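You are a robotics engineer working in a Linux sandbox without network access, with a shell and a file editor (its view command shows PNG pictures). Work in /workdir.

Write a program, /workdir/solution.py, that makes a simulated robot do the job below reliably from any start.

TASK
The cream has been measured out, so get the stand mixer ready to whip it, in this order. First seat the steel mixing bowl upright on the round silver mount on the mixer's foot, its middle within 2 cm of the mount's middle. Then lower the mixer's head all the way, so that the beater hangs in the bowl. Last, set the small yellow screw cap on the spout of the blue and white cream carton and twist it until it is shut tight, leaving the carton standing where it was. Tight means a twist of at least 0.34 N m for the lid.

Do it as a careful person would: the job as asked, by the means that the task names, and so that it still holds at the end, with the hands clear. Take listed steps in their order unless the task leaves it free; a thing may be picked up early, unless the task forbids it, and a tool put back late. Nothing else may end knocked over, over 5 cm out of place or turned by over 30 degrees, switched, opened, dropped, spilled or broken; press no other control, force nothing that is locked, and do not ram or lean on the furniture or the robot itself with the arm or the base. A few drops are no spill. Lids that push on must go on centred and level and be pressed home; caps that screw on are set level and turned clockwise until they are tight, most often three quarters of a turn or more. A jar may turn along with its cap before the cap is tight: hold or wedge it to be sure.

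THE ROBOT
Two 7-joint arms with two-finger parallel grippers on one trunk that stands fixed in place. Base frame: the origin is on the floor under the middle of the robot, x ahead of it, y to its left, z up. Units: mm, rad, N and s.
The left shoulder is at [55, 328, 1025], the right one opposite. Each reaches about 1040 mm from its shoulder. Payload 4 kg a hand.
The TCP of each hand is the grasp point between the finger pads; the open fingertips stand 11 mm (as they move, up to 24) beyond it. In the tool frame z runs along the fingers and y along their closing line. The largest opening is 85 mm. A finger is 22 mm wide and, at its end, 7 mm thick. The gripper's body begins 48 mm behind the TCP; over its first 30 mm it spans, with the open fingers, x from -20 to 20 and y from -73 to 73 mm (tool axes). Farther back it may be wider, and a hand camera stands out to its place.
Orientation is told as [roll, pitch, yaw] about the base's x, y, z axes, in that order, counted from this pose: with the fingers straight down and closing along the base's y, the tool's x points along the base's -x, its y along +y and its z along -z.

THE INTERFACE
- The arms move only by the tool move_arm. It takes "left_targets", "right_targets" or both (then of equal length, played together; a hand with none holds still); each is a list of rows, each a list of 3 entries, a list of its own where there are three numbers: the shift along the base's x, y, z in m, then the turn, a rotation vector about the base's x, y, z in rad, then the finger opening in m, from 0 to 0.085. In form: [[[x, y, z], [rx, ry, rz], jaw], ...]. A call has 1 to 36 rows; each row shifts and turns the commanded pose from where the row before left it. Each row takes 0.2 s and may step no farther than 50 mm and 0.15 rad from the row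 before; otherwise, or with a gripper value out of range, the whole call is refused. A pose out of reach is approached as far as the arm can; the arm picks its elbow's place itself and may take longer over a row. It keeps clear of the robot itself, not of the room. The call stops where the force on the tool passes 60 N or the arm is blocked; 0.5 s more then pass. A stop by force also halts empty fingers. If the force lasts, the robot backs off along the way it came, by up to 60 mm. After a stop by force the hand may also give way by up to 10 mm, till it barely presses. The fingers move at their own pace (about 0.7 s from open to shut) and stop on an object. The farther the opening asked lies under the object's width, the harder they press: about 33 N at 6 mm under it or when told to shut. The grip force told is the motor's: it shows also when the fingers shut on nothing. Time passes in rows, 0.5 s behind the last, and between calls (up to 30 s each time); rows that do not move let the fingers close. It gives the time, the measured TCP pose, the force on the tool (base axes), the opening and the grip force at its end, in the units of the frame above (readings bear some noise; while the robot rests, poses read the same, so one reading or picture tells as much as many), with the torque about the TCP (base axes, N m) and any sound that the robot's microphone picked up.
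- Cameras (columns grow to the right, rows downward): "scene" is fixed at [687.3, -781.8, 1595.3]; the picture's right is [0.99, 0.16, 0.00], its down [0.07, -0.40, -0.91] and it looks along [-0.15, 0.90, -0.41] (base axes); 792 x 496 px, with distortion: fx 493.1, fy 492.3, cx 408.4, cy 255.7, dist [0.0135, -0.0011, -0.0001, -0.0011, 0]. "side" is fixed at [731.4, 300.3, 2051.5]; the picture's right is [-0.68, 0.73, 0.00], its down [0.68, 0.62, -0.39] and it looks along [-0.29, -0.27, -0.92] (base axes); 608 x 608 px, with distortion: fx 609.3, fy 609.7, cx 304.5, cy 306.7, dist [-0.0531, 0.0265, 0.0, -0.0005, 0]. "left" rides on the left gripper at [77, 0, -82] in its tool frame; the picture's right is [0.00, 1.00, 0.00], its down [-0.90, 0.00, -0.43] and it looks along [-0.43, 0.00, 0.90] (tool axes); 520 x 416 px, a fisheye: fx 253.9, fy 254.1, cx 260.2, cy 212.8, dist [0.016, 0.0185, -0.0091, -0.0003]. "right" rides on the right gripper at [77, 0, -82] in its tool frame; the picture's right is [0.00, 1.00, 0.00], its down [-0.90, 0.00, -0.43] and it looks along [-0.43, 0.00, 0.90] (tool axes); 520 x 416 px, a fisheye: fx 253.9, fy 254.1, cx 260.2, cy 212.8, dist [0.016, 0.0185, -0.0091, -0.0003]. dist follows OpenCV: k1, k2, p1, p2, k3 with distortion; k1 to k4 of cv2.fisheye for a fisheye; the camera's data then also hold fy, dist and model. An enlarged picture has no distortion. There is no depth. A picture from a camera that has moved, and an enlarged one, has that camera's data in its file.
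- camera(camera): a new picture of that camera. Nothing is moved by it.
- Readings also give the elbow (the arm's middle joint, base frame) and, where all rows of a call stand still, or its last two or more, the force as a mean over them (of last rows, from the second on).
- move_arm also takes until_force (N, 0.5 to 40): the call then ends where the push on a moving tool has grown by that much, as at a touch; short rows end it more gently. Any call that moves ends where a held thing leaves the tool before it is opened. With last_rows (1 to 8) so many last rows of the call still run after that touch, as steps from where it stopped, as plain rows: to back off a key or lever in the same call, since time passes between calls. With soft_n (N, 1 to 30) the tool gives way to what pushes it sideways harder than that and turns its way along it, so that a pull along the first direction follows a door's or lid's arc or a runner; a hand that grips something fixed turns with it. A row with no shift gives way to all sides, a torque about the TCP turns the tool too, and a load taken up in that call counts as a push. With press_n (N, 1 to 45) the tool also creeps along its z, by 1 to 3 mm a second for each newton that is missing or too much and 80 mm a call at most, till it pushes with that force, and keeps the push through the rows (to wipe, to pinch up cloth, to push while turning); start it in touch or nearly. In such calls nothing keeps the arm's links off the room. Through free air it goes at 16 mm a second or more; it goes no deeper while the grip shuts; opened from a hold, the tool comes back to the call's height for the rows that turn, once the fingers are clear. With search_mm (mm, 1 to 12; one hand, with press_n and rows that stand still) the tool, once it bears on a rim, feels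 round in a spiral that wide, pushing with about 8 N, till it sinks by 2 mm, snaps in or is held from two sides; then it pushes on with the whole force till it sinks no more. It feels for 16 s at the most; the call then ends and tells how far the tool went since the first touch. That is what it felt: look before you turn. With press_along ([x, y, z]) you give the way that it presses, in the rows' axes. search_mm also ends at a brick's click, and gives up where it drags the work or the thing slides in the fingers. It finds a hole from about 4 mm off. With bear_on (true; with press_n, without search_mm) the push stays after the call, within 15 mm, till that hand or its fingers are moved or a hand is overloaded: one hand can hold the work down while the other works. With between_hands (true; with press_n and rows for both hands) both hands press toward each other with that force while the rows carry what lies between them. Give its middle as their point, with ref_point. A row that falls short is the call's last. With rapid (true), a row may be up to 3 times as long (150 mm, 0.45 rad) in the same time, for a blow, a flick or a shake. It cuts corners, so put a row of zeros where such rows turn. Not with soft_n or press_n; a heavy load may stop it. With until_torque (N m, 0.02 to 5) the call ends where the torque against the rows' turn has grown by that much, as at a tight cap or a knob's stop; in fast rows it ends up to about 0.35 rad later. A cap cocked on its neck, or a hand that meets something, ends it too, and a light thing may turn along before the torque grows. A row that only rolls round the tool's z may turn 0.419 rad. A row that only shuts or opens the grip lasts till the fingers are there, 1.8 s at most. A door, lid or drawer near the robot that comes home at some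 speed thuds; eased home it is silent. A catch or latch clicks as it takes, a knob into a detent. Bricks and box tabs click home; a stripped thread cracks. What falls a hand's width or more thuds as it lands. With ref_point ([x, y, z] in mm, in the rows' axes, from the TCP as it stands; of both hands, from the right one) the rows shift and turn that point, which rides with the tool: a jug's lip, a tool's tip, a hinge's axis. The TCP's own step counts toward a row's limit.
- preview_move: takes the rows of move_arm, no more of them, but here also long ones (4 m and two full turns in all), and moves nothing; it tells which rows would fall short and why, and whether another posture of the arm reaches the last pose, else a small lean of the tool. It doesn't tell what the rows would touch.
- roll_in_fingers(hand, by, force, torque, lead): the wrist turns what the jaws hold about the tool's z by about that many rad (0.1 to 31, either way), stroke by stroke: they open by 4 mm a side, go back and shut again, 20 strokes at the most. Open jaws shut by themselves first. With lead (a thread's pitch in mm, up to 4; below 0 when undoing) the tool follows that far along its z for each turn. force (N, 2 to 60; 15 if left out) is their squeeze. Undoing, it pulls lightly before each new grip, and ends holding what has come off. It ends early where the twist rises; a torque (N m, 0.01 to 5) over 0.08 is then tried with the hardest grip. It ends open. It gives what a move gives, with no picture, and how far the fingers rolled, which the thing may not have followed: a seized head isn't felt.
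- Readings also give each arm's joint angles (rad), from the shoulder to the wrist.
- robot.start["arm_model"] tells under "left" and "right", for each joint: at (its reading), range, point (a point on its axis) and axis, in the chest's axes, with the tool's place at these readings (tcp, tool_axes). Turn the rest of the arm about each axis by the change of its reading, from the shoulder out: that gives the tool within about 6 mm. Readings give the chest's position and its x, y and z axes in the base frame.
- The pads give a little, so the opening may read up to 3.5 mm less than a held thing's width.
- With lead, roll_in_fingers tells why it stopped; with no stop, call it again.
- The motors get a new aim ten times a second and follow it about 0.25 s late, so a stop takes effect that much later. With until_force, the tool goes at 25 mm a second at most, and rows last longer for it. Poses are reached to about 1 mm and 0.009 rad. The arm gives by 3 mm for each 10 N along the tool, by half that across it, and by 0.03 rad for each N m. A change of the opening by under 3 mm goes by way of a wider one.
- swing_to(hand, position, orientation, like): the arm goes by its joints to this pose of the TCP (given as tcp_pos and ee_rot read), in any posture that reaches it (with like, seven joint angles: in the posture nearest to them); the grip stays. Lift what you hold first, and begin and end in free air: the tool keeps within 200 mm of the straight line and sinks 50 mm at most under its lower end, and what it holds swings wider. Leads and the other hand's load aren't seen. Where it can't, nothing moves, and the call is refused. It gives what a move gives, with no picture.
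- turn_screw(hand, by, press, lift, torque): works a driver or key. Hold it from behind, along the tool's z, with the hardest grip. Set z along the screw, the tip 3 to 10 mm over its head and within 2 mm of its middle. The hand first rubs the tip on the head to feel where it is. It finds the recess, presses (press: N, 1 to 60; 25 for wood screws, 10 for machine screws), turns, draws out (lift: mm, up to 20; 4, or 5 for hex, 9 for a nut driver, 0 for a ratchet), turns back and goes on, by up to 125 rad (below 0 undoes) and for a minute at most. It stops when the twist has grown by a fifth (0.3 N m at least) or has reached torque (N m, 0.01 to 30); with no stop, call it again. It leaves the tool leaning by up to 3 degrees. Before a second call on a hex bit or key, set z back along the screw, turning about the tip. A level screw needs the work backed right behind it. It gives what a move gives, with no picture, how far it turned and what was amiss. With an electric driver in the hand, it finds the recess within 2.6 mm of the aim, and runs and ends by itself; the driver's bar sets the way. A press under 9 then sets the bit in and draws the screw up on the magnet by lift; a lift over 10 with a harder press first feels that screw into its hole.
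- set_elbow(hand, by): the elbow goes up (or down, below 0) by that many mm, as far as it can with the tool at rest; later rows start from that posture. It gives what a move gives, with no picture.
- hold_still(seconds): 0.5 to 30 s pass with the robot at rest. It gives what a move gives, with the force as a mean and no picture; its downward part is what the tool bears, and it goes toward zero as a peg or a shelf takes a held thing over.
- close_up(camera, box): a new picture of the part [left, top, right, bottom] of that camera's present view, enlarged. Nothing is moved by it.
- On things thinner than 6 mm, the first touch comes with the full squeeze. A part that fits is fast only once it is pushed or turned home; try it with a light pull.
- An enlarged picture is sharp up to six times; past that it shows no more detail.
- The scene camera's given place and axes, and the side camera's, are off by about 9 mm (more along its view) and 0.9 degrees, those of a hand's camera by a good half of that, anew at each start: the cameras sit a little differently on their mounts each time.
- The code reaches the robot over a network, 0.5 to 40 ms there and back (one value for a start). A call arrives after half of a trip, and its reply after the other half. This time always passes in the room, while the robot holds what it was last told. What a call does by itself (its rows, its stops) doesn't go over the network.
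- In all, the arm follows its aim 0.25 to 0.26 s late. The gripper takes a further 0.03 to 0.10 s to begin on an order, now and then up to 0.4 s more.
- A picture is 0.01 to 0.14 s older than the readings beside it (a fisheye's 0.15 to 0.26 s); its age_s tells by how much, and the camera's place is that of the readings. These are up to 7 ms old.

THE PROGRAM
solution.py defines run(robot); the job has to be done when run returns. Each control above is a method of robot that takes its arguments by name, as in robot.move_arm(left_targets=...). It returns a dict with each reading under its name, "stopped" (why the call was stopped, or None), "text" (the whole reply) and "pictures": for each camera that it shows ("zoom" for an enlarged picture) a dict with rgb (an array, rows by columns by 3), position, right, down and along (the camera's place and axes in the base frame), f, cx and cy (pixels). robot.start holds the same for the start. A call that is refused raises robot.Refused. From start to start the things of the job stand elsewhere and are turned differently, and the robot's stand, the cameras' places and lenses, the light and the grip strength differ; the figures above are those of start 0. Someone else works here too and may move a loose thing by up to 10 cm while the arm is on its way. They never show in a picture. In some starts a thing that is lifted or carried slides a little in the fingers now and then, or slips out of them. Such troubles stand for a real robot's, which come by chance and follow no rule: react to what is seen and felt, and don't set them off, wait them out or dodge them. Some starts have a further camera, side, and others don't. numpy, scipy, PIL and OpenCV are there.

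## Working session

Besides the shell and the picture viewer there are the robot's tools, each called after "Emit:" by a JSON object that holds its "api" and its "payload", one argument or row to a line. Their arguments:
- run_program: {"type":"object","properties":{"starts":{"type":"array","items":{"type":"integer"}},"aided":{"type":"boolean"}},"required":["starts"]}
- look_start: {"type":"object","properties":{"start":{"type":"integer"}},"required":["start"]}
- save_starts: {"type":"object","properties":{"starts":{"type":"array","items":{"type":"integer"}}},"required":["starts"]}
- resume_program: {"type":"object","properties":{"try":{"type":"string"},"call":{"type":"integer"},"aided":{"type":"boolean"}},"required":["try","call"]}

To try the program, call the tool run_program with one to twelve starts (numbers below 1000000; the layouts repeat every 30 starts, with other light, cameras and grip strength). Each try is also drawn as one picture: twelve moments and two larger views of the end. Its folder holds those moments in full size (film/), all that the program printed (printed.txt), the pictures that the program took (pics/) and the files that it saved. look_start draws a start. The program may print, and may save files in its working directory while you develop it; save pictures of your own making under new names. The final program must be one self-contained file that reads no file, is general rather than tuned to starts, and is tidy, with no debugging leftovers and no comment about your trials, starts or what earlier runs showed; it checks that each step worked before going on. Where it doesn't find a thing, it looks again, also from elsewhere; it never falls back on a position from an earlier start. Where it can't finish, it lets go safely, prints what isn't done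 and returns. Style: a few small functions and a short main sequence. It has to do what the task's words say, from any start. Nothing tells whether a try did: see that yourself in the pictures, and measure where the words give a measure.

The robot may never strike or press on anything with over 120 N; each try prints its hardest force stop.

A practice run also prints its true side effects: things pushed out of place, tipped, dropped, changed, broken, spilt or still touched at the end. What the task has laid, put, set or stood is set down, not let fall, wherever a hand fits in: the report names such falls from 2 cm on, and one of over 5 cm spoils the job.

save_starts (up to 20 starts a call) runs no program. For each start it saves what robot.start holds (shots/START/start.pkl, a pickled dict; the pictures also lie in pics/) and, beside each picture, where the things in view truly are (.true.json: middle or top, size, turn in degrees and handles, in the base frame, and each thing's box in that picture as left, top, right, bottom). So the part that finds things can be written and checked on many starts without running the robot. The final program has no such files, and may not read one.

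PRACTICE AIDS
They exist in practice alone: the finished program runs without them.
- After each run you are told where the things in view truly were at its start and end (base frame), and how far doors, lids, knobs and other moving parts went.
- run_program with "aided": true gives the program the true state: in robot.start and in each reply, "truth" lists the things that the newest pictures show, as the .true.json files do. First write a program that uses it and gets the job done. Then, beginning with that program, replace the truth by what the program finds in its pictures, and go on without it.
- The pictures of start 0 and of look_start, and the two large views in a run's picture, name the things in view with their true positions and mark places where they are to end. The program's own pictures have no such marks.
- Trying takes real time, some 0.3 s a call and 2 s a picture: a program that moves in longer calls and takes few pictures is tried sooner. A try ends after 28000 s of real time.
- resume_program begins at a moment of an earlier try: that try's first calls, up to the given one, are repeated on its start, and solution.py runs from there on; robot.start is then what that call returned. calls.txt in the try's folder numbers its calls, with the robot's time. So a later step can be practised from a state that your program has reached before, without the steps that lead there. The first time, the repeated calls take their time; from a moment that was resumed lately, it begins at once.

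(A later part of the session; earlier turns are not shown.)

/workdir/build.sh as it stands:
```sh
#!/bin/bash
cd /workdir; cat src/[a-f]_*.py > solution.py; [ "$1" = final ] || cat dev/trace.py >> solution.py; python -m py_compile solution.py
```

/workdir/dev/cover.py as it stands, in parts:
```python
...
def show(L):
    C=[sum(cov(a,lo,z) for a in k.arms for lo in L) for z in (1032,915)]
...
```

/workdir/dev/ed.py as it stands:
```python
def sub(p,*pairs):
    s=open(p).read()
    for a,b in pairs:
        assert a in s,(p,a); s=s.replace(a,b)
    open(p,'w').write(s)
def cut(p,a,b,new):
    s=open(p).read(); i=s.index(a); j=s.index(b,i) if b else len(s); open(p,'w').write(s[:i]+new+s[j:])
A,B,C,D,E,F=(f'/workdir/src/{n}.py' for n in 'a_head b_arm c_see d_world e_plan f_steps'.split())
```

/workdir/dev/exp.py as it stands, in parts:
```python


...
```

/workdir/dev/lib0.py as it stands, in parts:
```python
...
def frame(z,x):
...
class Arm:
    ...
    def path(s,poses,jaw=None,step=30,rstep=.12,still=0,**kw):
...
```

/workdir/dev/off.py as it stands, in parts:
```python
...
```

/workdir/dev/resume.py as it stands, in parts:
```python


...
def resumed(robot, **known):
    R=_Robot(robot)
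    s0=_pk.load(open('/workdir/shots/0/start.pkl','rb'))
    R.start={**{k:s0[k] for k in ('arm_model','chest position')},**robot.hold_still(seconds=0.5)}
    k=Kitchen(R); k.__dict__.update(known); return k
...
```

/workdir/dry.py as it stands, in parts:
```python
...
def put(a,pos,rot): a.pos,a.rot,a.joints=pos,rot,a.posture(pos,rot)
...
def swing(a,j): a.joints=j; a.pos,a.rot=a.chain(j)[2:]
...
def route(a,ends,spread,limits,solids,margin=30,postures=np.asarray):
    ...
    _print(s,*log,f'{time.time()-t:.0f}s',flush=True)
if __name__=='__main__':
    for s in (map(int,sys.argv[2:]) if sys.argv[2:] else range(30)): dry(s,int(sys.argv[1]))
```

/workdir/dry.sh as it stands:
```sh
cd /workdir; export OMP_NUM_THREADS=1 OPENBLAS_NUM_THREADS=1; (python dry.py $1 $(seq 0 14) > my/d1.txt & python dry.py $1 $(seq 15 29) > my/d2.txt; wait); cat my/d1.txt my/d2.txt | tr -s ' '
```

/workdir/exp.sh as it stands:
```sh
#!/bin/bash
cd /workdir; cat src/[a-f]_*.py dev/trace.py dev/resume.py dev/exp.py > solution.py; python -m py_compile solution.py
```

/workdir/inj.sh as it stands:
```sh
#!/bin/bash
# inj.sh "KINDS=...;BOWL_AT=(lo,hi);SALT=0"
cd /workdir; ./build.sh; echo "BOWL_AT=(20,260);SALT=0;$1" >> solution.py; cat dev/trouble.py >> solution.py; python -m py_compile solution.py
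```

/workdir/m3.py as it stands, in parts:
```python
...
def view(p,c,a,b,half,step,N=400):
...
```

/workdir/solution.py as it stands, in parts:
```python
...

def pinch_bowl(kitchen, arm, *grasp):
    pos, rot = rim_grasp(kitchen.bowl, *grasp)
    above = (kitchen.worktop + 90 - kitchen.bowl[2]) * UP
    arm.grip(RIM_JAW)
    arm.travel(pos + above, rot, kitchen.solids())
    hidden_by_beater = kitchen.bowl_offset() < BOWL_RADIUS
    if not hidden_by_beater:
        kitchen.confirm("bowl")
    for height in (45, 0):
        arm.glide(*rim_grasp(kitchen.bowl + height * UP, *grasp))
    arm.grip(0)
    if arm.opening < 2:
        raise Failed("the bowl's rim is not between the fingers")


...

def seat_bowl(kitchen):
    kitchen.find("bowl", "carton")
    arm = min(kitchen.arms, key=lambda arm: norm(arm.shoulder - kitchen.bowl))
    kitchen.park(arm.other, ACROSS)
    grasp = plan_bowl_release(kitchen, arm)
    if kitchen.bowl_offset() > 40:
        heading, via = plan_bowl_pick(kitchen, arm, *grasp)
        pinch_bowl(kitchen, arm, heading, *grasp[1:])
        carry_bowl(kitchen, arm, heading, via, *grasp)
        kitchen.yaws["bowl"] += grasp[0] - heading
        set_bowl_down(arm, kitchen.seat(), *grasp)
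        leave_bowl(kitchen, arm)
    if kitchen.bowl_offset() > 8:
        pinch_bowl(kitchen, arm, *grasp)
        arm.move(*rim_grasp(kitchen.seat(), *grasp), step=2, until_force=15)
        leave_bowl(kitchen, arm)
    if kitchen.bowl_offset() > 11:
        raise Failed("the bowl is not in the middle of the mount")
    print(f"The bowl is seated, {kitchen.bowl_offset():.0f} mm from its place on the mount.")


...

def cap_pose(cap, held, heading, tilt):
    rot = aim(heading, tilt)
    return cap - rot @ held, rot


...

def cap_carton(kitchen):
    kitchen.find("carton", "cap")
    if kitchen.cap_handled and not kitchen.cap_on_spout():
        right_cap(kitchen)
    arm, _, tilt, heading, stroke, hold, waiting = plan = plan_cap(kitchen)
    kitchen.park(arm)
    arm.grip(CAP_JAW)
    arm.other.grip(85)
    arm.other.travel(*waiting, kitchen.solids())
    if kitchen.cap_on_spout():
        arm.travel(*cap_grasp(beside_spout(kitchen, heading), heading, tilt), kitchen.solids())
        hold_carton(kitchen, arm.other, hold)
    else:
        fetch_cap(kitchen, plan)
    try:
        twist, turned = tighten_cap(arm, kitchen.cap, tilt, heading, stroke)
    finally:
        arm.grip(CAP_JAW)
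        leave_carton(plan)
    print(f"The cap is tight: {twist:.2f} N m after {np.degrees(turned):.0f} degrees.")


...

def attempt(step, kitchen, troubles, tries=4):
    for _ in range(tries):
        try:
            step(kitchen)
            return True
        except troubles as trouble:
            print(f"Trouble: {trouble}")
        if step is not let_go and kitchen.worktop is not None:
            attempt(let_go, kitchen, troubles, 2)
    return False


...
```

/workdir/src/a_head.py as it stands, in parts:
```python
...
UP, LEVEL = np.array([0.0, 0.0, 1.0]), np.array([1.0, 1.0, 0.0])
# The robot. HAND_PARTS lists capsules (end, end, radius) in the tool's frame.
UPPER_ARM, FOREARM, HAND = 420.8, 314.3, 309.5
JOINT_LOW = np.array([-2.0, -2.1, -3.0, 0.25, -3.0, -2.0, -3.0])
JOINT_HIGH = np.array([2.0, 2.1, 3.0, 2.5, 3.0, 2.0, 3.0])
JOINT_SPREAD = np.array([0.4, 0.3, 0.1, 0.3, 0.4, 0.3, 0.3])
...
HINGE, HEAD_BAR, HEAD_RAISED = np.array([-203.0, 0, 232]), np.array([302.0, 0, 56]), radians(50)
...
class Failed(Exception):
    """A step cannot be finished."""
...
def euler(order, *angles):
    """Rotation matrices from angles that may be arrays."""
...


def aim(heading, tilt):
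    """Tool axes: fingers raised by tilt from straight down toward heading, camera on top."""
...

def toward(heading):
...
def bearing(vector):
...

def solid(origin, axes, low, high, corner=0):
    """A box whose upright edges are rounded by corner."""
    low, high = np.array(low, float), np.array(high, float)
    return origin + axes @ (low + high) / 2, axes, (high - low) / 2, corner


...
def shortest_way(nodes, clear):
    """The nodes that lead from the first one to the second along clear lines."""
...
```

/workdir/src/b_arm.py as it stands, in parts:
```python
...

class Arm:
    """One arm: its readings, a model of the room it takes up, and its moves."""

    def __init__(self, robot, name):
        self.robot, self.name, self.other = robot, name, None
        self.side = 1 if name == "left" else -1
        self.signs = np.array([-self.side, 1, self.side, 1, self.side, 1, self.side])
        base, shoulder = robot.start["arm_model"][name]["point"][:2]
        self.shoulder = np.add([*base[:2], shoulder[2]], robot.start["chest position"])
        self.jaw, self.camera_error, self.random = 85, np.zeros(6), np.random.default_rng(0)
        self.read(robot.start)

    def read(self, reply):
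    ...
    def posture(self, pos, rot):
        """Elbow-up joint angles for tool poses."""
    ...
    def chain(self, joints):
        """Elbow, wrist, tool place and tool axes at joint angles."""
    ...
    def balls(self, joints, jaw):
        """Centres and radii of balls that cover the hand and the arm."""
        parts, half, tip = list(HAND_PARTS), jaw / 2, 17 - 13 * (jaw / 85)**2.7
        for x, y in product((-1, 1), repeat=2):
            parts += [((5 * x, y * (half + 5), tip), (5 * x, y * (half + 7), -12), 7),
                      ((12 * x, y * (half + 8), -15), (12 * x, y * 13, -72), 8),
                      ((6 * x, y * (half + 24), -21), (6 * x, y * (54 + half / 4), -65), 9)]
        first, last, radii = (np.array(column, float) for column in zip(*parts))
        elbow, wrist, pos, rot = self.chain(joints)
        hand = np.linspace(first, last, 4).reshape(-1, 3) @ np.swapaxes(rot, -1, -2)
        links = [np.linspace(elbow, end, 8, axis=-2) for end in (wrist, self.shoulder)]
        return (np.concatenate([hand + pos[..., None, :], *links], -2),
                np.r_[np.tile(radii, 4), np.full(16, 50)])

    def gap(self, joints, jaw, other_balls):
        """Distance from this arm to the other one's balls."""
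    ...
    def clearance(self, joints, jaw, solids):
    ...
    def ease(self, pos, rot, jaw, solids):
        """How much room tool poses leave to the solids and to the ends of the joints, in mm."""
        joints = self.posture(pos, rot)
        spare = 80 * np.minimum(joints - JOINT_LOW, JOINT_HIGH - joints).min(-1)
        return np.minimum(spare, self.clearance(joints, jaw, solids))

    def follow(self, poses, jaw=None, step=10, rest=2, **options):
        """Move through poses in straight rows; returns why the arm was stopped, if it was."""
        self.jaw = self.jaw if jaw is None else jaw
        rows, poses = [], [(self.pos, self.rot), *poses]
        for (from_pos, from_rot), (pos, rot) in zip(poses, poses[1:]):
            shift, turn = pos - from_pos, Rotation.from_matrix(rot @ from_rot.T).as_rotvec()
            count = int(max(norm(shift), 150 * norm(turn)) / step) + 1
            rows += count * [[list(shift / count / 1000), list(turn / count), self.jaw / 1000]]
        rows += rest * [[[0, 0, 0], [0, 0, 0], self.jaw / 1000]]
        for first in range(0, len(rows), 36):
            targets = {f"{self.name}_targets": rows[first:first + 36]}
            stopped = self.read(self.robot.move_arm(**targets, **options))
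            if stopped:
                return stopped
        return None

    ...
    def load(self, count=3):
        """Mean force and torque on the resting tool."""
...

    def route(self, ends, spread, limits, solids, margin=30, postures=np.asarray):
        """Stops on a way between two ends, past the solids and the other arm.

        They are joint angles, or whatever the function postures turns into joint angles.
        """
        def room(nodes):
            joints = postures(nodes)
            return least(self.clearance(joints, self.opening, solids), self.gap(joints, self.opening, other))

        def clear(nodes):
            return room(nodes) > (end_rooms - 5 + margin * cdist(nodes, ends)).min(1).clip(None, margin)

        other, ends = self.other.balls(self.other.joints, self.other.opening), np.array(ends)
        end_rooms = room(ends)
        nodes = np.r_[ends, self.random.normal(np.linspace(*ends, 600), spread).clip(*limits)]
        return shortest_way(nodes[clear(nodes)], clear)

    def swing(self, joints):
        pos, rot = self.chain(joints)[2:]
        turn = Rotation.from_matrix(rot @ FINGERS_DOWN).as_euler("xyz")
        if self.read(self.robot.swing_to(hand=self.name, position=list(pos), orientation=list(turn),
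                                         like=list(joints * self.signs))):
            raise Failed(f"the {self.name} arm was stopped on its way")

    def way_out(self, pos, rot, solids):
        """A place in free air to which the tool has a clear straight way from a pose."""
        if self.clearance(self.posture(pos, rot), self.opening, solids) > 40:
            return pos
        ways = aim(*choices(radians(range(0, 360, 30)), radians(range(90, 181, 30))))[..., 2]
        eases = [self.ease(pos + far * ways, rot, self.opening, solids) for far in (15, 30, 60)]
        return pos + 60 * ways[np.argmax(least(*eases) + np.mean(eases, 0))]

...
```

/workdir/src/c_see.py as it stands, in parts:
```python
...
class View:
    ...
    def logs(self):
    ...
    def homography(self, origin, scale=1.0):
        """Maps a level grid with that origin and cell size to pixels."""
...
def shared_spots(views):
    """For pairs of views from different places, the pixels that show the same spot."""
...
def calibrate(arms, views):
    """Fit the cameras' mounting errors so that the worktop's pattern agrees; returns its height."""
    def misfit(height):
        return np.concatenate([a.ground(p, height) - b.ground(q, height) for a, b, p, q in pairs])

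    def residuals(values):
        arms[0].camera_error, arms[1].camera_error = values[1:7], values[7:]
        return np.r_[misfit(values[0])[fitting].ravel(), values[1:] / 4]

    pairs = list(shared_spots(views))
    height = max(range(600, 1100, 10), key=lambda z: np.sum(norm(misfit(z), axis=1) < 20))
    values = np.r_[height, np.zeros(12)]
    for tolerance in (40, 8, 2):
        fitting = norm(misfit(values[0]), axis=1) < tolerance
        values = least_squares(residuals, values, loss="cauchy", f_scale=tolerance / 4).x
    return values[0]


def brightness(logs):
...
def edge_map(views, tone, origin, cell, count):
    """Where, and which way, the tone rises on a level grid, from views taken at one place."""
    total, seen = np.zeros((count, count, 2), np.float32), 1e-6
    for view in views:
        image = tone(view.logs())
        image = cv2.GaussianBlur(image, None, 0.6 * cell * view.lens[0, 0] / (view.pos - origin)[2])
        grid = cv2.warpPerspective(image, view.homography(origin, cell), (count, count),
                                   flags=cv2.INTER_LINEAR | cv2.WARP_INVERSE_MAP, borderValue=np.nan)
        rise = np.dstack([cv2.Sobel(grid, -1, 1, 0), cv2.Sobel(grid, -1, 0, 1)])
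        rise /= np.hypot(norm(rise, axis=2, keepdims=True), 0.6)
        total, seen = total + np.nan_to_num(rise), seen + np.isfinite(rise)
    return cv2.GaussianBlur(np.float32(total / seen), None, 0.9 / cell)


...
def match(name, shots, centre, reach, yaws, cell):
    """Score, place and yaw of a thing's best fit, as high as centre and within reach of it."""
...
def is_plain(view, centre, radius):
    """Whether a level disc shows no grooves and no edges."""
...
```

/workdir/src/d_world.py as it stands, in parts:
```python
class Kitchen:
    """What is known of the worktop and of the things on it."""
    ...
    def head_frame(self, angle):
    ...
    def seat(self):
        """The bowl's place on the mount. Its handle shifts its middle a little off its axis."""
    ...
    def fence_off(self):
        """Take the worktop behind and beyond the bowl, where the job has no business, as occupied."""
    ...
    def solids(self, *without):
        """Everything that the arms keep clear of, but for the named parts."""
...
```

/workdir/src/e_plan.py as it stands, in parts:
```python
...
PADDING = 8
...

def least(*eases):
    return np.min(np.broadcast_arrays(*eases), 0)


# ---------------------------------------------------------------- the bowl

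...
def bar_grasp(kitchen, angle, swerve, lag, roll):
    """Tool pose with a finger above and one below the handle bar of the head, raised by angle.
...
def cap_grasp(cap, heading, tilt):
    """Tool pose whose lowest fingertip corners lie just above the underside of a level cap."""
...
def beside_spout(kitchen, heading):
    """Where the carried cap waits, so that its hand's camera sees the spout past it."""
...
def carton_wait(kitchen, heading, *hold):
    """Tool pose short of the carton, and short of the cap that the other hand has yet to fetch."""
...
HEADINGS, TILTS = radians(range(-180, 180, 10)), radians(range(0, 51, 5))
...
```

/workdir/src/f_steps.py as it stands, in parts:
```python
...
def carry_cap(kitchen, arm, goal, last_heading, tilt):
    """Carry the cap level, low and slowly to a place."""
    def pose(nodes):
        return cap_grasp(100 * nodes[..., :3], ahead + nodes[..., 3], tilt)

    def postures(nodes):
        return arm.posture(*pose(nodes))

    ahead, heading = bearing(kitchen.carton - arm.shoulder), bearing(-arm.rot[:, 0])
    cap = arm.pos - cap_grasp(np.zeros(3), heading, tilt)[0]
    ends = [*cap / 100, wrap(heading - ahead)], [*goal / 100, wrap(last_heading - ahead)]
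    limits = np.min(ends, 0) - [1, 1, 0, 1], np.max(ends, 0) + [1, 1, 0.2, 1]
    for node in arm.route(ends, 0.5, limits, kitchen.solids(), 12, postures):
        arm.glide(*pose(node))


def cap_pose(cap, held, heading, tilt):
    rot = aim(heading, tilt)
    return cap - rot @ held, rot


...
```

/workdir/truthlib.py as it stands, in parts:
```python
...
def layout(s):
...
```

View /workdir/runs/032_start140/film/09_421s.png

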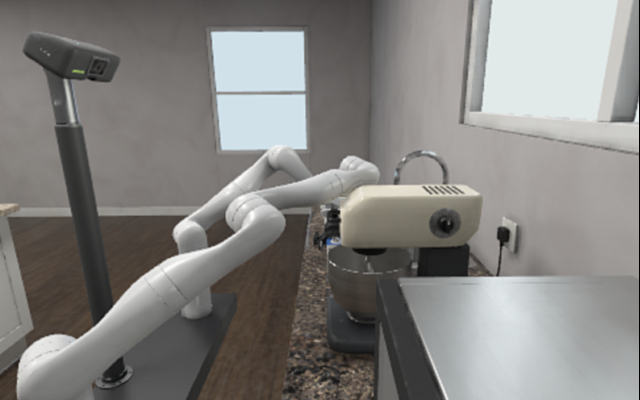

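```bash
cd /workdir && grep -l "leant\|out of reach" runs/0[12]*/trace.txt; grep -h "leant\|out of reach" runs/02[1-4]*/trace.txt | cut -c1-330 | head; grep "carry_cap" runs/022_start140/trace.txt | cut -c1-200
```

```text
runs/022_start154/trace.txt
runs/023_start140/trace.txt
runs/025_start140/trace.txt
runs/026_start140/trace.txt
#65 125.9 r leave_bowl/grip [ 682.3 -100.7 1093.2] F[-0.4  0.4  1.1] T[-0.01, -0.02, 0.01] o30.0 g0.1 right hand out of reach, approached as far as the arm can: row 1 (row 1: the arm can't take that pose from this posture; short by 0.0 mm and 0.052 rad)
#119 526.3 r  [714.  189.3 954.4] F[ 1.   0.3 -0.5] T[0.0, -0.02, 0.02] o38.5 g0.1 right hand out of reach, approached as far as the arm can: row 7 (row 7: joint 4 at its end (1 is at the shoulder); short by 2.0 mm and 0.052 rad)
#120 527.0 r  [713.2 188.5 953.4] F[-0.6  0.2  0. ] T[-0.01, 0.01, 0.02] o38.5 g0.0 right hand out of reach, approached as far as the arm can: row 1 (row 1: joint 4 at its end (1 is at the shoulder); short by 3.0 mm and 0.052 rad)
#122 531.8 r  [712.5 187.1 935.2] F[ 0.2 -0.2  0.6] T[-0.02, 0.02, 0.0] o38.5 g0.0 right hand out of reach, approached as far as the arm can: row 2 (row 2: joint 4 at its end (1 is at the shoulder); short by 4.0 mm and 0.052 rad)
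#124 533.8 r move [712.6 186.9 936.2] F[0.4 0.4 2.2] T[-0.03, 0.0, 0.04] o27.2 g35.9 right hand out of reach, approached as far as the arm can: row 1 (row 1: joint 4 at its end (1 is at the shoulder); short by 6.0 mm and 0.035 rad)
#126 537.4 r move [669.1 189.4 956. ] F[0.2 0.3 0.2] T[0.03, -0.02, -0.01] o27.2 g36.0 right hand out of reach, approached as far as the arm can: row 1 (row 1: joint 4 at its end (1 is at the shoulder); short by 9.0 mm and 0.0 rad)
#128 539.3 r move [668.5 190.2 955.2] F[-0.5  0.8  0.3] T[-0.01, -0.01, 0.01] o27.2 g35.6 right hand out of reach, approached as far as the arm can: row 1 (row 1: joint 4 at its end (1 is at the shoulder); short by 7.0 mm and 0.0 rad)
#129 540.1 r move [670.9 189.9 954.8] F[-0.1  0.4  0.6] T[0.01, 0.01, -0.05] o27.2 g36.2 right hand out of reach, approached as far as the arm can: row 1 (row 1: joint 4 at its end (1 is at the shoulder); short by 8.0 mm and 0.0 rad)
#177 336.9 r carry_cap/glide/move [ 622.7  193.2 1053. ] F[ 0.4 -0.5 -0.3] T[0.0, 0.0, 0.0] o26.5 g35.6
#178 341.8 r carry_cap/glide/move [ 534.9  198.3 1094.9] F[-0.3  0.3  0.1] T[0.01, 0.02, 0.02] o26.5 g35.6
```

```bash
cd /workdir && cat > /tmp/p.py <<'E'
import sys; sys.path.insert(0,'.'); sys.argv=['x']
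src=open('dry.py').read().replace("__name__=='__main__'","0"); exec(src); print=_print
np.set_printoptions(precision=2,suppress=True)
K=k=Kitchen(Fake); L=layout(20); k.__dict__.update(L); k.yaws={n:L[n+'_yaw'] for n in('mixer','bowl','carton')}; k.fence_off(); k.bowl=k.seat(); k.head_angle=0
l,r=k.arms; l.opening=85; r.opening=27
put(l,*carton_wait(k,radians(-90),radians(82),60)); o=l.balls(l.joints,85)
for h in range(-40,130,15):
    j=r.posture(np.array([665.5,233,1013.7]),aim(radians(h),radians(30))); print(h,j,r.clearance(j,27,k.solids()).round(),r.gap(j,27,o).round(),r.chain(j)[1].round())
for t in np.linspace(0,1,8):
    c=(1-t)*(k.cap+45*UP)+t*beside_spout(k,radians(80)); j=r.posture(*cap_grasp(c,radians(20+60*t),radians(30))); print(t.round(2),j,r.clearance(j,27,k.solids()).round(),r.gap(j,27,o).round())
E
python /tmp/p.py; cat runs/032_start140/pics/$(ls runs/032_start140/pics | grep right.json | tail -8 | head -1); ls runs/032_start140/pics | tail -30 | tr '\n' ' '
```

```text
-40 [ 0.94  1.27  0.    0.   -0.55  1.86  1.47] -1.0 103.0 [ 476.  236. 1244.]
-25 [ 0.93  1.25  0.    0.   -0.52  1.75  1.24] -1.0 82.0 [ 476.  231. 1254.]
-10 [ 0.92  1.24  0.    0.   -0.46  1.64  1.  ] 3.0 71.0 [ 483.  221. 1265.]
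5 [ 0.88  1.22  0.    0.   -0.37  1.54  0.74] 13.0 66.0 [ 499.  204. 1275.]
20 [ 0.84  1.15  0.    0.15 -0.24  1.38  0.48] 26.0 67.0 [ 520.  180. 1282.]
35 [ 0.78  1.04  0.    0.4  -0.09  1.19  0.18] 36.0 68.0 [ 539.  144. 1282.]
50 [ 0.72  1.03  0.    0.4   0.08  1.19 -0.16] 9.0 74.0 [ 566.  114. 1282.]
65 [ 0.66  1.14  0.    0.18  0.23  1.36 -0.47] -29.0 77.0 [ 600.   93. 1282.]
80 [ 0.62  1.22  0.    0.    0.36  1.53 -0.72] -57.0 75.0 [ 624.   70. 1275.]
95 [ 0.58  1.24  0.    0.    0.46  1.63 -0.98] -71.0 84.0 [ 640.   53. 1265.]
110 [ 0.56  1.25  0.    0.    0.52  1.74 -1.23] -80.0 95.0 [ 650.   44. 1255.]
125 [ 0.56  1.27  0.    0.    0.55  1.86 -1.46] -84.0 112.0 [ 654.   43. 1245.]
0.0 [ 0.74  1.12  0.    0.32 -0.2   1.22  0.41] 15.0 105.0
0.14 [ 0.73  0.99  0.    0.56 -0.13  1.09  0.27] 14.0 103.0
0.29 [ 0.73  0.9   0.    0.69 -0.05  1.03  0.09] 14.0 102.0
0.43 [ 0.72  0.83  0.    0.77  0.05  1.02 -0.09] 19.0 99.0
0.57 [ 0.71  0.78  0.    0.81  0.14  1.04 -0.27] 19.0 96.0
0.71 [ 0.71  0.75  0.    0.83  0.22  1.08 -0.45] 7.0 104.0
0.86 [ 0.7   0.72  0.    0.83  0.29  1.15 -0.6 ] 15.0 120.0
1.0 [ 0.7   0.71  0.    0.8   0.35  1.23 -0.74] 33.0 126.0
224_zoom.json 224_zoom.png 226_zoom.json 226_zoom.png 247_zoom.json 247_zoom.png 250_zoom.json 250_zoom.png cat: runs/032_start140/pics/: Is a directory
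```

```bash
cd /workdir && time bash dry.sh 0 > my/base.txt; cut -c1-200 my/base.txt
```

```text
0 seat14 [48 46]+1 carr18 | lowe38 r0,0.6 | scre12 l-10[15 40 80]h[ 0 82]60 a-23 ROUTE:fetch_cap:-35[-35. 30.] GAP-27 REACH | | 5s
1 seat14 [90 46]+1 carr21 | lowe9 l0,0.3 | scre9 l-20[ 10 -20 70]h[108 82]60 a19 | | 10s
2 seat14 [48 46]+1 carr18 | lowe38 l-10,0.6 | scre12 l20[30 10 50]h[-18 82]60 a-26 ROUTE:fetch_cap:-48[-48. 33.] GAP-24 REACH | | 4s
3 seat14 [48 46]+1 carr18 | lowe38 r0,0.6 | scre12 r20[40 90 70]h[-84 82]60 a-7 ends[-59. 18.] ends[-64. 24.] FAIL an arm has no clear way 15s
4 seat14 [48 46]+1 carr18 | lowe39 l0,0.6 | scre1 l0[25 30 60]h[ 6 82]60 a-1 ROUTE:fetch_cap:-16[-16. 32.] REACH | | 4s
5 seat14 [54 46]+1 carr19 | lowe36 r-10,0.6 | scre12 l80[ 5 80 80]h[42 82]60 a1 | | 6s
6 seat14 [48 46]+1 carr18 | lowe31 r0,0.6 | scre12 l0[10 30 70]h[-6 82]60 a-18 ROUTE:fetch_cap:-19[-17. 31.] GAP2 REACH | | 7s
7 seat14 [48 46]+1 carr18 | lowe35 r-10,0.6 | scre-2 l0[30 30 40]h[30 82]60 a24 ROUTE:take_cap:10[65. 10.] ROUTE:fetch_cap:-2[-2. 33.] REACH REACH | | 5s
8 seat14 [48 46]+1 carr21 | lowe30 l0,0.6 | scre5 l-60[10 40 80]h[ 0 82]60 a-12 ROUTE:take_cap:1[65. 1.] ROUTE:fetch_cap:-25[-25. 31.] CAP2 | | 5s
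9 seat14 [48 46]+1 carr18 | lowe39 l0,0.6 | scre12 l60[10 60 70]h[24 82]60 a-8 ROUTE:fetch_cap:3[ 3. 31.] | | 4s
10 seat14 [48 46]+1 carr18 | lowe39 l0,0.6 | scre11 r20[ 30 100 80]h[-90 82]60 a-1 ROUTE:fetch_cap:-47[-47. 32.] CAP-32 REACH CAP-17 REACH | | 8s
11 seat14 [48 46]+1 carr18 | lowe33 r0,0.6 | scre-0 l-150[10 60 70]h[24 82]60 a-13 ROUTE:fetch_cap:-11[-10. 31.] | | 5s
12 seat14 [48 46]+1 carr18 | lowe28 l-20,0.6 | scre12 l10[20 60 60]h[30 82]60 a-3 ROUTE:fetch_cap:-31[-31. 31.] REACH | | 5s
13 seat14 [48 46]+1 carr18 | lowe33 l0,0.6 | scre12 l-40[ 10 -50 100]h[72 82]60 a5 | | 5s
14 seat14 [48 46]+1 carr18 | lowe38 l-10,0.6 | scre5 l40[ 5 60 80]h[24 82]60 a-2 | | 6s
15 seat14 [48 46]+1 carr18 | lowe39 l0,0.6 | scre12 l-90[ 5 -120 60]h[ 6 82]60 a0 | | 6s
16 seat14 [30 46]-1 carr21 | lowe41 l-80,0.0 | scre12 l-60[ 10 -50 100]h[72 82]60 a-3 | | 6s
17 seat14 [42 46]-1 carr21 | lowe38 l-90,0.0 | scre12 l70[ 5 70 80]h[30 82]60 a-15 | | 6s
18 seat14 [54 46]+1 carr18 | lowe35 r-10,0.6 | scre12 l70[10 50 70]h[12 82]60 a-5 | | 8s
19 seat14 [48 46]+1 carr18 | lowe39 l0,0.6 | scre12 l40[ 5 70 80]h[30 82]60 a12 | | 7s
20 seat14 [48 46]+1 carr18 | lowe39 l0,0.6 | scre11 r20[30 80 60]h[-90 82]60 a-3 ends[-47. 33.] REACH ends[-51. 15.] FAIL an arm has no clear way 15s
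21 seat14 [48 46]+1 carr18 | lowe33 l10,0.6 | scre12 r20[45 80 60]h[-84 82]60 a-10 ends[-65. 29.] ends[-68. 29.] FAIL an arm has no clear way 15s
22 seat14 [48 46]+1 carr18 | lowe39 l0,0.6 | scre6 l40[25 30 60]h[ 0 82]60 a0 ROUTE:fetch_cap:-24[-23. 32.] | | 4s
23 seat14 [48 46]+1 carr18 | lowe28 l-20,0.6 | scre11 l10[20 20 60]h[-12 82]60 a-19 ROUTE:fetch_cap:-38[-38. 31.] GAP1 REACH | | 4s
24 seat14 [48 46]+1 carr18 | lowe35 r-10,0.6 | scre12 l20[30 10 40]h[ 0 82]60 a-7 ROUTE:take_cap:11[65. 11.] ROUTE:fetch_cap:-19[-19. 33.] REACH | | 4s
25 seat14 [48 46]+1 carr18 | lowe39 l0,0.6 | scre2 l60[20 30 60]h[ 0 82]60 a-10 ROUTE:fetch_cap:-12[-12. 31.] | | 4s
26 seat14 [42 46]-1 carr21 | lowe24 l-90,0.0 | scre12 l-40[ 5 60 80]h[18 82]60 a-16 | | 5s
27 seat14 [48 46]+1 carr18 | lowe39 l0,0.6 | scre12 l60[ 5 90 80]h[54 82]60 a-6 | | 6s
28 seat14 [-66 46]+1 carr15 | lowe31 l-90,0.0 | scre12 l-60[ 10 -60 100]h[60 82]60 a-10 ROUTE:fetch_cap:4[ 4. 31.] | | 6s
29 seat13 [-60 46]+1 carr18 | lowe38 l-90,0.0 | scre12 l20[ 5 80 80]h[42 82]60 a-5 | | 6s
real	1m42.008s
user	2m54.623s
sys	0m2.814s
```

```bash
cd /workdir && python - <<'E'
exec(open('dev/ed.py').read())
sub(F,("bearing(-arm.rot[:, 0])","bearing(arm.rot[:, 0])"))
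sub(B,('''        joints = self.posture(pos, rot)
        spare = 80 * np.minimum(joints - JOINT_LOW, JOINT_HIGH - joints).min(-1)
        return np.minimum(spare, self.clearance(joints, jaw, solids))
''','''        joints = self.posture(pos, rot)
        return least(80 * spare_turn(joints), self.clearance(joints, jaw, solids))
'''),
('''            return least(self.clearance(joints, self.opening, solids), self.gap(joints, self.opening, other))
''','''            return least(self.clearance(joints, self.opening, solids),
                         self.gap(joints, self.opening, other), 35 + 400 * spare_turn(joints))
'''),
("np.r_[np.tile(radii, 4), np.full(16, 50)])","np.r_[np.tile(radii, 4), LINK_RADII, LINK_RADII])"),
('''class Arm:
''','''def spare_turn(joints):
    return np.minimum(joints - JOINT_LOW, JOINT_HIGH - joints).min(-1)


class Arm:
'''))
sub(A,("UPPER_ARM, FOREARM, HAND = 420.8, 314.3, 309.5\n","UPPER_ARM, FOREARM, HAND = 420.8, 314.3, 309.5\nLINK_RADII = [70, 65, 55, 50, 50, 55, 60, 60]\n"),
('''def solid(origin''','''def least(*values):
    return np.min(np.broadcast_arrays(*values), 0)


def solid(origin'''))
sub(E,('''def least(*eases):
    return np.min(np.broadcast_arrays(*eases), 0)


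''',''))
E
bash dry.sh 0 > my/new.txt; cut -c1-200 my/new.txt
```

```text
0 seat14 [48 46]+1 carr18 | lowe38 r0,0.6 | scre12 l-20[10 40 70]h[ 6 82]60 a-29 | | 5s
1 seat14 [90 46]+1 carr21 | lowe9 l0,0.3 | scre9 l-20[ 10 -20 70]h[108 82]60 a19 ROUTE:cap_carton:8[55. 8.] | ROUTE:park:8[ 8. 55.] | 7s
2 seat14 [48 46]+1 carr18 | lowe38 l-10,0.6 | scre12 l20[30 10 50]h[-18 82]60 a-26 ROUTE:take_cap:-1[55. 4.] gap4 | | 4s
3 seat14 [48 46]+1 carr18 | lowe38 r0,0.6 | scre12 r20[40 90 70]h[-84 82]60 a-7 | | 7s
4 seat14 [48 46]+1 carr18 | lowe39 l0,0.6 | scre1 l0[25 30 60]h[ 6 82]60 a-1 ROUTE:fetch_cap:3[ 4. 32.] | | 4s
5 seat14 [54 46]+1 carr19 | lowe36 r-10,0.6 | scre12 l80[ 5 80 80]h[42 82]60 a1 | | 6s
6 seat14 [48 46]+1 carr18 | lowe31 r0,0.6 | scre12 l10[10 40 80]h[ 0 82]60 a-24 | | 4s
7 seat14 [48 46]+1 carr18 | lowe35 r-10,0.6 | scre-2 l0[30 30 40]h[30 82]60 a24 ROUTE:take_cap:10[55. 10.] | | 4s
8 seat14 [48 46]+1 carr21 | lowe30 l0,0.6 | scre6 l-60[15 30 70]h[-6 82]60 a-6 ROUTE:take_cap:12[55. 18.] | | 4s
9 seat14 [48 46]+1 carr18 | lowe39 l0,0.6 | scre12 l60[10 60 70]h[24 82]60 a-8 | | 4s
10 seat14 [48 46]+1 carr18 | lowe39 l0,0.6 | scre10 r20[ 30 100 80]h[-90 82]60 a-1 | | 6s
11 seat14 [48 46]+1 carr18 | lowe33 r0,0.6 | scre-0 l-150[10 60 70]h[24 82]60 a-13 ROUTE:fetch_cap:5[ 5. 31.] | | 5s
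12 seat14 [48 46]+1 carr18 | lowe28 l-20,0.6 | scre12 l10[20 60 60]h[30 82]60 a-3 | | 5s
13 seat14 [48 46]+1 carr18 | lowe33 l0,0.6 | scre12 l-40[ 10 -50 100]h[72 82]60 a5 | | 5s
14 seat14 [48 46]+1 carr18 | lowe38 l-10,0.6 | scre5 l40[ 5 60 80]h[24 82]60 a-2 | | 6s
15 seat14 [48 46]+1 carr18 | lowe39 l0,0.6 | scre12 l-90[ 5 -120 60]h[ 6 82]60 a0 | | 6s
16 seat14 [30 46]-1 carr21 | lowe41 l-80,0.0 | scre12 l-60[ 10 -50 100]h[72 82]60 a-3 | | 6s
17 seat14 [42 46]-1 carr21 | lowe38 l-90,0.0 | scre12 l40[ 5 70 80]h[30 82]60 a-15 | | 5s
18 seat14 [54 46]+1 carr18 | lowe35 r-10,0.6 | scre12 l-30[10 50 70]h[12 82]60 a-5 | | 8s
19 seat14 [48 46]+1 carr18 | lowe39 l0,0.6 | scre12 l40[ 5 70 80]h[30 82]60 a12 | | 6s
20 seat14 [48 46]+1 carr18 | lowe39 l0,0.6 | scre12 r10[35 80 60]h[-90 82]60 a-3 | | 6s
21 seat14 [48 46]+1 carr18 | lowe33 l10,0.6 | scre12 r20[45 80 60]h[-84 82]60 a-10 | | 6s
22 seat14 [48 46]+1 carr18 | lowe39 l0,0.6 | scre6 l40[25 30 60]h[ 0 82]60 a0 | | 4s
23 seat14 [48 46]+1 carr18 | lowe28 l-20,0.6 | scre11 l10[20 30 70]h[-6 82]60 a-25 | | 4s
24 seat14 [48 46]+1 carr18 | lowe35 r-10,0.6 | scre12 l20[30 10 40]h[ 0 82]60 a-7 ROUTE:take_cap:11[55. 11.] | | 4s
25 seat14 [48 46]+1 carr18 | lowe39 l0,0.6 | scre2 l60[20 30 60]h[ 0 82]60 a-10 ROUTE:fetch_cap:5[ 5. 31.] | | 4s
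26 seat14 [42 46]-1 carr21 | lowe24 l-90,0.0 | scre12 l-40[ 5 60 80]h[18 82]60 a-16 | | 5s
27 seat14 [48 46]+1 carr18 | lowe39 l0,0.6 | scre12 l60[ 5 90 80]h[54 82]60 a-6 | | 5s
28 seat14 [-66 46]+1 carr15 | lowe31 l-90,0.0 | scre12 l-60[ 10 -60 100]h[60 82]60 a-10 | | 6s
29 seat13 [-60 46]+1 carr18 | lowe38 l-90,0.0 | scre12 l0[ 5 80 80]h[42 82]60 a-5 | | 5s
```

```bash
cd /workdir && python - <<'E'
import pickle; print(pickle.load(open('shots/0/start.pkl','rb'))['arm_model']['right']['range'])
exec(open('dev/ed.py').read())
cut(B,'''    def route(self''','''    def swing(self''','''    def route(self, ends, spread, limits, solids, margin=30, postures=np.asarray):
        """Stops on a way between two ends, past the solids and the other arm.

        They are joint angles, or whatever the function postures turns into joint angles.
        """
        def clear(nodes):
            needed = (end_rooms - 5 + margin * cdist(nodes, ends)).min(1).clip(None, margin)
            return self.room(postures(nodes), solids) > needed

        ends = np.array(ends)
        end_rooms = self.room(postures(ends), solids)
        nodes = np.r_[ends, self.random.normal(np.linspace(*ends, 600), spread).clip(*limits)]
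        return shortest_way(nodes[clear(nodes)], clear)

''')
sub(B,('''    def follow(self''','''    def room(self, joints, solids):
        """The same for postures on the way, with the fingers and the other arm as they are now."""
        other = self.other.balls(self.other.joints, self.other.opening)
        return least(35 + 800 * spare_turn(joints), self.clearance(joints, self.opening, solids),
                     self.gap(joints, self.opening, other))

    def follow(self'''),
('''        if self.clearance(self.posture(pos, rot), self.opening, solids) > 40:''','''        if self.room(self.posture(pos, rot), solids) > 40:'''),
('''        eases = [self.ease(pos + far * ways, rot, self.opening, solids) for far in (15, 30, 60)]
        return pos + 60 * ways[np.argmax(least(*eases) + np.mean(eases, 0))]''',
'''        rooms = [self.room(self.posture(pos + far * ways, rot), solids) for far in (15, 30, 60)]
        return pos + 60 * ways[np.argmax(least(*rooms) + np.mean(rooms, 0))]'''))
E
bash dry.sh 0 > my/new.txt; grep "ROUTE\|FAIL\|GAP\|gap\|REACH\|CAP\|HIGH" my/new.txt | cut -c1-200
```

```text
[[-3.05433, 3.05433], [-2.19911, 2.19911], [-3.05433, 3.05433], [0.03491, 2.53073], [-3.05433, 3.05433], [-2.04204, 2.04204], [-3.05433, 3.05433]]
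4 seat14 [48 46]+1 carr18 | lowe39 l0,0.6 | scre1 l0[25 30 60]h[ 6 82]60 a-1 ROUTE:fetch_cap:3[ 4. 32.] | | 4s
8 seat14 [48 46]+1 carr21 | lowe30 l0,0.6 | scre6 l-60[15 30 70]h[-6 82]60 a-6 ROUTE:take_cap:15[55. 15.] | | 4s
11 seat14 [48 46]+1 carr18 | lowe33 r0,0.6 | scre-0 l-150[10 60 70]h[24 82]60 a-13 ROUTE:fetch_cap:5[ 5. 31.] | | 6s
25 seat14 [48 46]+1 carr18 | lowe39 l0,0.6 | scre2 l60[20 30 60]h[ 0 82]60 a-10 ROUTE:fetch_cap:5[ 5. 31.] | | 4s
```

```bash
cd /workdir && ./exp.sh
```

```text
(no output)
```

Emit:
{"api": "resume_program", "payload": {
  "try": "022_start140",
  "call": 169,
  "aided": true
}}

```text
start 140: the program ran to its end; ended at 631 s after 206 calls; force stops 0; side effects: none; picture: runs/033_start140/film.png
truly, at the start (base frame, mm): mixer bowl middle [498.0, -294.0, 985.0], turned 90.0 degrees; stand mixer middle [688.0, -30.0, 1022.0], turned -90.0 degrees; stand mixer head middle [784.0, -30.0, 1272.0], turned to 50.0 degrees (shut 0.0, open 50.0); double cream carton middle [543.0, 242.0, 976.0], turned 177.0 degrees; microwave door middle [606.0, -544.0, 1061.0], turned to 0.0 degrees (shut 0.0, open 100.0); stand mixer beater middle [614.0, -30.0, 1234.0], turned to 0.0 degrees (shut 0.0, open 180.0); lid middle [720.0, 190.0, 915.0], turned 90.0 degrees
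truly, at the end (base frame, mm): mixer bowl middle [607.0, -19.0, 1026.0], turned 125.0 degrees; stand mixer middle [688.0, -30.0, 1022.0], turned -90.0 degrees; stand mixer head middle [699.0, -30.0, 1196.0], turned to -0.0 degrees (shut 0.0, open 50.0); double cream carton middle [542.0, 242.0, 976.0], turned 180.0 degrees; lid middle [542.0, 242.0, 1041.0], turned -108.0 degrees; stand mixer beater middle [618.0, -30.0, 1041.0], turned to 0.0 degrees (shut 0.0, open 180.0); stand mixer speed dial middle [773.0, -103.0, 1198.0], turned to 0.0 degrees (shut 0.0, open 120.0)
truly, parts that move: stand mixer head turns from 0 (shut) to 50 (open) degrees: 50 at the start, -0 to 50 on the way, -0 at the end; microwave door turns from 0 (shut) to 100 (open) degrees: 0 at the start, 0 to 0 on the way, 0 at the end; stand mixer beater turns from 0 (shut) to 180 (open) degrees: 0 at the start, 0 to 0 on the way, 0 at the end; stand mixer speed dial turns from 0 (shut) to 120 (open) degrees: 0 at the start, 0 to 0 on the way, 0 at the end; tap lever turns from 0 (shut) to 40 (open) degrees: -0 at the start, -0 to -0 on the way, -0 at the end; tap spout turns from 0 (shut) to 60 (open) degrees: 0 at the start, 0 to 0 on the way, 0 at the end
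set [540.0, 237.0, 1045.0] 151.0 3
let [542.0, 238.0, 1045.0] 151.0 2
The cap is tight: 0.51 N m after 265 degrees.
[542.0, 242.0, 1041.0] -108.0 0
```

```bash
cd /workdir && python - <<'E'
exec(open('dev/ed.py').read())
sub(F,('''def pinch_bowl(kitchen, arm, *grasp):
''','''def pinch_bowl(kitchen, arm, *grasp):
    """Come down over the bowl's rim, after a last look from above, and grip it."""
'''),('''def seat_bowl(kitchen):
''','''def seat_bowl(kitchen):
    """Carry the bowl onto the mount and, if it stands off the middle, shift it there."""
'''),('''def cap_carton(kitchen):
''','''def cap_carton(kitchen):
    """One hand holds the carton where it stands; the other sets the cap on and twists it tight."""
'''),('''def attempt(step, kitchen, troubles, tries=4):
''','''def attempt(step, kitchen, troubles, tries=5):
    """Try a step, clearing the hands after each mishap; tells whether it got done."""
'''),('''def cap_pose(cap, held, heading, tilt):
''','''def cap_pose(cap, held, heading, tilt):
    """Tool pose that brings the cap to a place, given its place in the tool's frame."""
'''))
E
./build.sh final; awk 'length>100{print FILENAME":"FNR": "length": "$0}' src/*.py; python -m pyflakes solution.py 2>&1 | head; python - <<'E'
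import ast,re
s=open('/workdir/solution.py').read(); t=ast.parse(s)
names=set()
for n in ast.walk(t):
    if isinstance(n,(ast.FunctionDef,ast.ClassDef)): names.add(n.name)
    if isinstance(n,ast.Name) and isinstance(n.ctx,ast.Store): names.add(n.id)
    if isinstance(n,ast.alias): names.add(n.asname or n.name)
print([n for n in names if len(re.findall(r'\b'+n+r'\b',s))<2])
E
```

```text
src/b_arm.py:107: 102:         """Move straight to a place where nothing should be in the way, going on after a mere jolt."""
src/b_arm.py:176: 103:         return self.shoulder + reach * toward(self.side * direction) + 600 * UP + HAND * rot[:, 2], rot
src/c_see.py:9: 102:         self.lens = np.array([[picture["f"], 0, picture["cx"]], [0, picture["f"], picture["cy"]], UP])
src/c_see.py:25: 101:         return cv2.perspectiveTransform(pixels[None], np.linalg.inv(self.homography(height * UP)))[0]
src/c_see.py:104: 101:                                    flags=cv2.INTER_LINEAR | cv2.WARP_INVERSE_MAP, borderValue=np.nan)
src/c_see.py:127: 101:         scores += np.array([[cv2.matchTemplate(m, s, cv2.TM_CCORR) for s in stencils] for m in maps])
src/c_see.py:136: 103:     grid = cv2.warpPerspective(brightness(view.logs()), view.homography(centre - radius * LEVEL, 0.25),
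src/d_world.py:11: 107:         return self.mixer + euler("Z", self.yaws["mixer"]) @ HINGE, euler("ZY", self.yaws["mixer"], -angle)
src/d_world.py:24: 102:         """Take the worktop behind and beyond the bowl, where the job has no business, as occupied."""
src/d_world.py:36: 103:             body, head = (self.mixer, euler("Z", self.yaws["mixer"])), self.head_frame(self.head_angle)
src/e_plan.py:21: 101:     """Tool pose that pinches the bowl's wall, with the bowl to the hand's left (1) or right (-1)."""
src/e_plan.py:80: 102:     rot = euler("ZYZ", kitchen.yaws["mixer"], -angle * (1 - lag), swerve) @ euler("YZ", -pi / 2, roll)
src/e_plan.py:126: 103:     return kitchen.carton + np.multiply.outer(height, UP) - np.expand_dims(back, -1) * rot[..., 2], rot
src/e_plan.py:146: 111:         room, usable, balls = ease.copy(), ease > -PADDING, arm.other.balls(arm.other.posture(*other_pose), 75)
src/e_plan.py:177: 106:     return min(room[index], pick[row, 0]), cost[index], TILTS[row], HEADINGS[column], radians(10 * k + 40)
src/f_steps.py:53: 101:     """The bowl hangs askew from its rim: feel by how much, land its low edge, then roll it level."""
src/f_steps.py:99: 102:     poses = [bar_grasp(kitchen, angle, *grasp) for angle in np.linspace(kitchen.head_angle, 0.02, 12)]
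src/f_steps.py:234: 104:         arm.follow([cap_grasp(cap, heading - back, tilt) for back in np.linspace(angle, 0, 8)], step=20)
python3.13: No module named pyflakes
[]
```

```bash
cd /workdir && python - <<'E'
exec(open('dev/ed.py').read())
sub(B,('"""Move straight to a place where nothing should be in the way, going on after a mere jolt."""','"""Move straight where nothing should be in the way, going on after a mere jolt."""'),
('''        return self.shoulder + reach * toward(self.side * direction) + 600 * UP + HAND * rot[:, 2], rot
''','''        wrist = self.shoulder + reach * toward(self.side * direction) + 600 * UP
        return wrist + HAND * rot[:, 2], rot
'''))
sub(C,('''        self.lens = np.array([[picture["f"], 0, picture["cx"]], [0, picture["f"], picture["cy"]], UP])
''','''        focus = picture["f"]
        self.lens = np.array([[focus, 0, picture["cx"]], [0, focus, picture["cy"]], [0, 0, 1]])
'''),
('''        return cv2.perspectiveTransform(pixels[None], np.linalg.inv(self.homography(height * UP)))[0]
''','''        """The places on a level plane that pixels show."""
        to_ground = np.linalg.inv(self.homography(height * UP))
        return cv2.perspectiveTransform(pixels[None], to_ground)[0]

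    def from_above(self, image, origin, cell, count):
        """An image of this view, laid onto a level grid."""
        return cv2.warpPerspective(image, self.homography(origin, cell), (count, count), None,
                                   cv2.INTER_LINEAR | cv2.WARP_INVERSE_MAP, borderValue=np.nan)
'''),
('''        grid = cv2.warpPerspective(image, view.homography(origin, cell), (count, count),
                                   flags=cv2.INTER_LINEAR | cv2.WARP_INVERSE_MAP, borderValue=np.nan)
''','''        grid = view.from_above(image, origin, cell, count)
'''),
('''        scores += np.array([[cv2.matchTemplate(m, s, cv2.TM_CCORR) for s in stencils] for m in maps])
''','''        scores += np.array([[cv2.matchTemplate(edges, normals, cv2.TM_CCORR)
                             for normals in stencils] for edges in maps])
'''),
('''    grid = cv2.warpPerspective(brightness(view.logs()), view.homography(centre - radius * LEVEL, 0.25),
                               (cells, cells), flags=cv2.INTER_LINEAR | cv2.WARP_INVERSE_MAP)
''','''    grid = view.from_above(brightness(view.logs()), centre - radius * LEVEL, 0.25, cells)
'''),
('''    pairs = list(shared_spots(views))
''','''    pairs = list(shared_spots(views))
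    if not pairs:
        raise Failed("the worktop is not to be seen")
'''))
sub(D,('''        return self.mixer + euler("Z", self.yaws["mixer"]) @ HINGE, euler("ZY", self.yaws["mixer"], -angle)
''','''        yaw = self.yaws["mixer"]
        return self.mixer + euler("Z", yaw) @ HINGE, euler("ZY", yaw, -angle)
'''),('"""Take the worktop behind and beyond the bowl, where the job has no business, as occupied."""','"""Take the worktop behind and beyond the bowl, which the job doesn\'t need, as occupied."""'),
('''            body, head = (self.mixer, euler("Z", self.yaws["mixer"])), self.head_frame(self.head_angle)
''','''            body = self.mixer, euler("Z", self.yaws["mixer"])
            head = self.head_frame(self.head_angle)
'''))
sub(E,('''"""Tool pose that pinches the bowl's wall, with the bowl to the hand's left (1) or right (-1)."""''','''"""Tool pose that pinches the rim, with the bowl to the hand's left (1) or right (-1)."""'''),
('''    rot = euler("ZYZ", kitchen.yaws["mixer"], -angle * (1 - lag), swerve) @ euler("YZ", -pi / 2, roll)
''','''    facing = euler("ZYZ", kitchen.yaws["mixer"], -angle * (1 - lag), swerve)
    rot = facing @ euler("YZ", -pi / 2, roll)
'''),
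('''    rot = aim(heading, tilt)
    return kitchen.carton + np.multiply.outer(height, UP) - np.expand_dims(back, -1) * rot[..., 2], rot
''','''    pos, rot = kitchen.carton + np.multiply.outer(height, UP), aim(heading, tilt)
    return pos - np.expand_dims(back, -1) * rot[..., 2], rot
'''),
('''        room, usable, balls = ease.copy(), ease > -PADDING, arm.other.balls(arm.other.posture(*other_pose), 75)
''','''        room, usable = ease.copy(), ease > -PADDING
        balls = arm.other.balls(arm.other.posture(*other_pose), 75)
'''),
('''    return min(room[index], pick[row, 0]), cost[index], TILTS[row], HEADINGS[column], radians(10 * k + 40)
''','''    stroke = radians(10) * steps[k, 0, 0]
    return min(room[index], pick[row, 0]), cost[index], TILTS[row], HEADINGS[column], stroke
'''))
sub(F,('''"""The bowl hangs askew from its rim: feel by how much, land its low edge, then roll it level."""''','''"""The bowl hangs askew: feel by how much, land its low edge, then roll it level."""'''),
('''    poses = [bar_grasp(kitchen, angle, *grasp) for angle in np.linspace(kitchen.head_angle, 0.02, 12)]
''','''    angles = np.linspace(kitchen.head_angle, 0.02, 12)
    poses = [bar_grasp(kitchen, angle, *grasp) for angle in angles]
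'''),
('''        arm.follow([cap_grasp(cap, heading - back, tilt) for back in np.linspace(angle, 0, 8)], step=20)
''','''        arm.follow(zip(*cap_grasp(cap, heading - np.linspace(angle, 0, 8), tilt)), step=20)
'''))
E
awk 'length>100{print FILENAME":"FNR": "length": "$0}' src/*.py; python - <<'E'
exec(open('/workdir/dev/off.py').read())
p,r=cap_grasp(np.array([1.,2,3]),1-np.linspace(.5,0,8),.3); q,s=cap_grasp(np.array([1.,2,3]),.5,.3); print(p.shape,r.shape,np.allclose(p[0],q),np.allclose(r[0],s))
z,vs=load('022_start140'); v=[v for v in vs if 'take_cap' in v.where][0]; print(match('cap',[[v]],np.array([720,190,z]),12,np.zeros(1),2), is_plain(v,np.array([720,190,z+11]),10))
E
./inj.sh "KINDS=['carry_cap','move2'];SALT=1"
```

```text
(8, 3) (8, 3, 3) True True
(np.float32(0.9029995), array([718. , 190. , 910.7]), np.float64(0.0)) True
```

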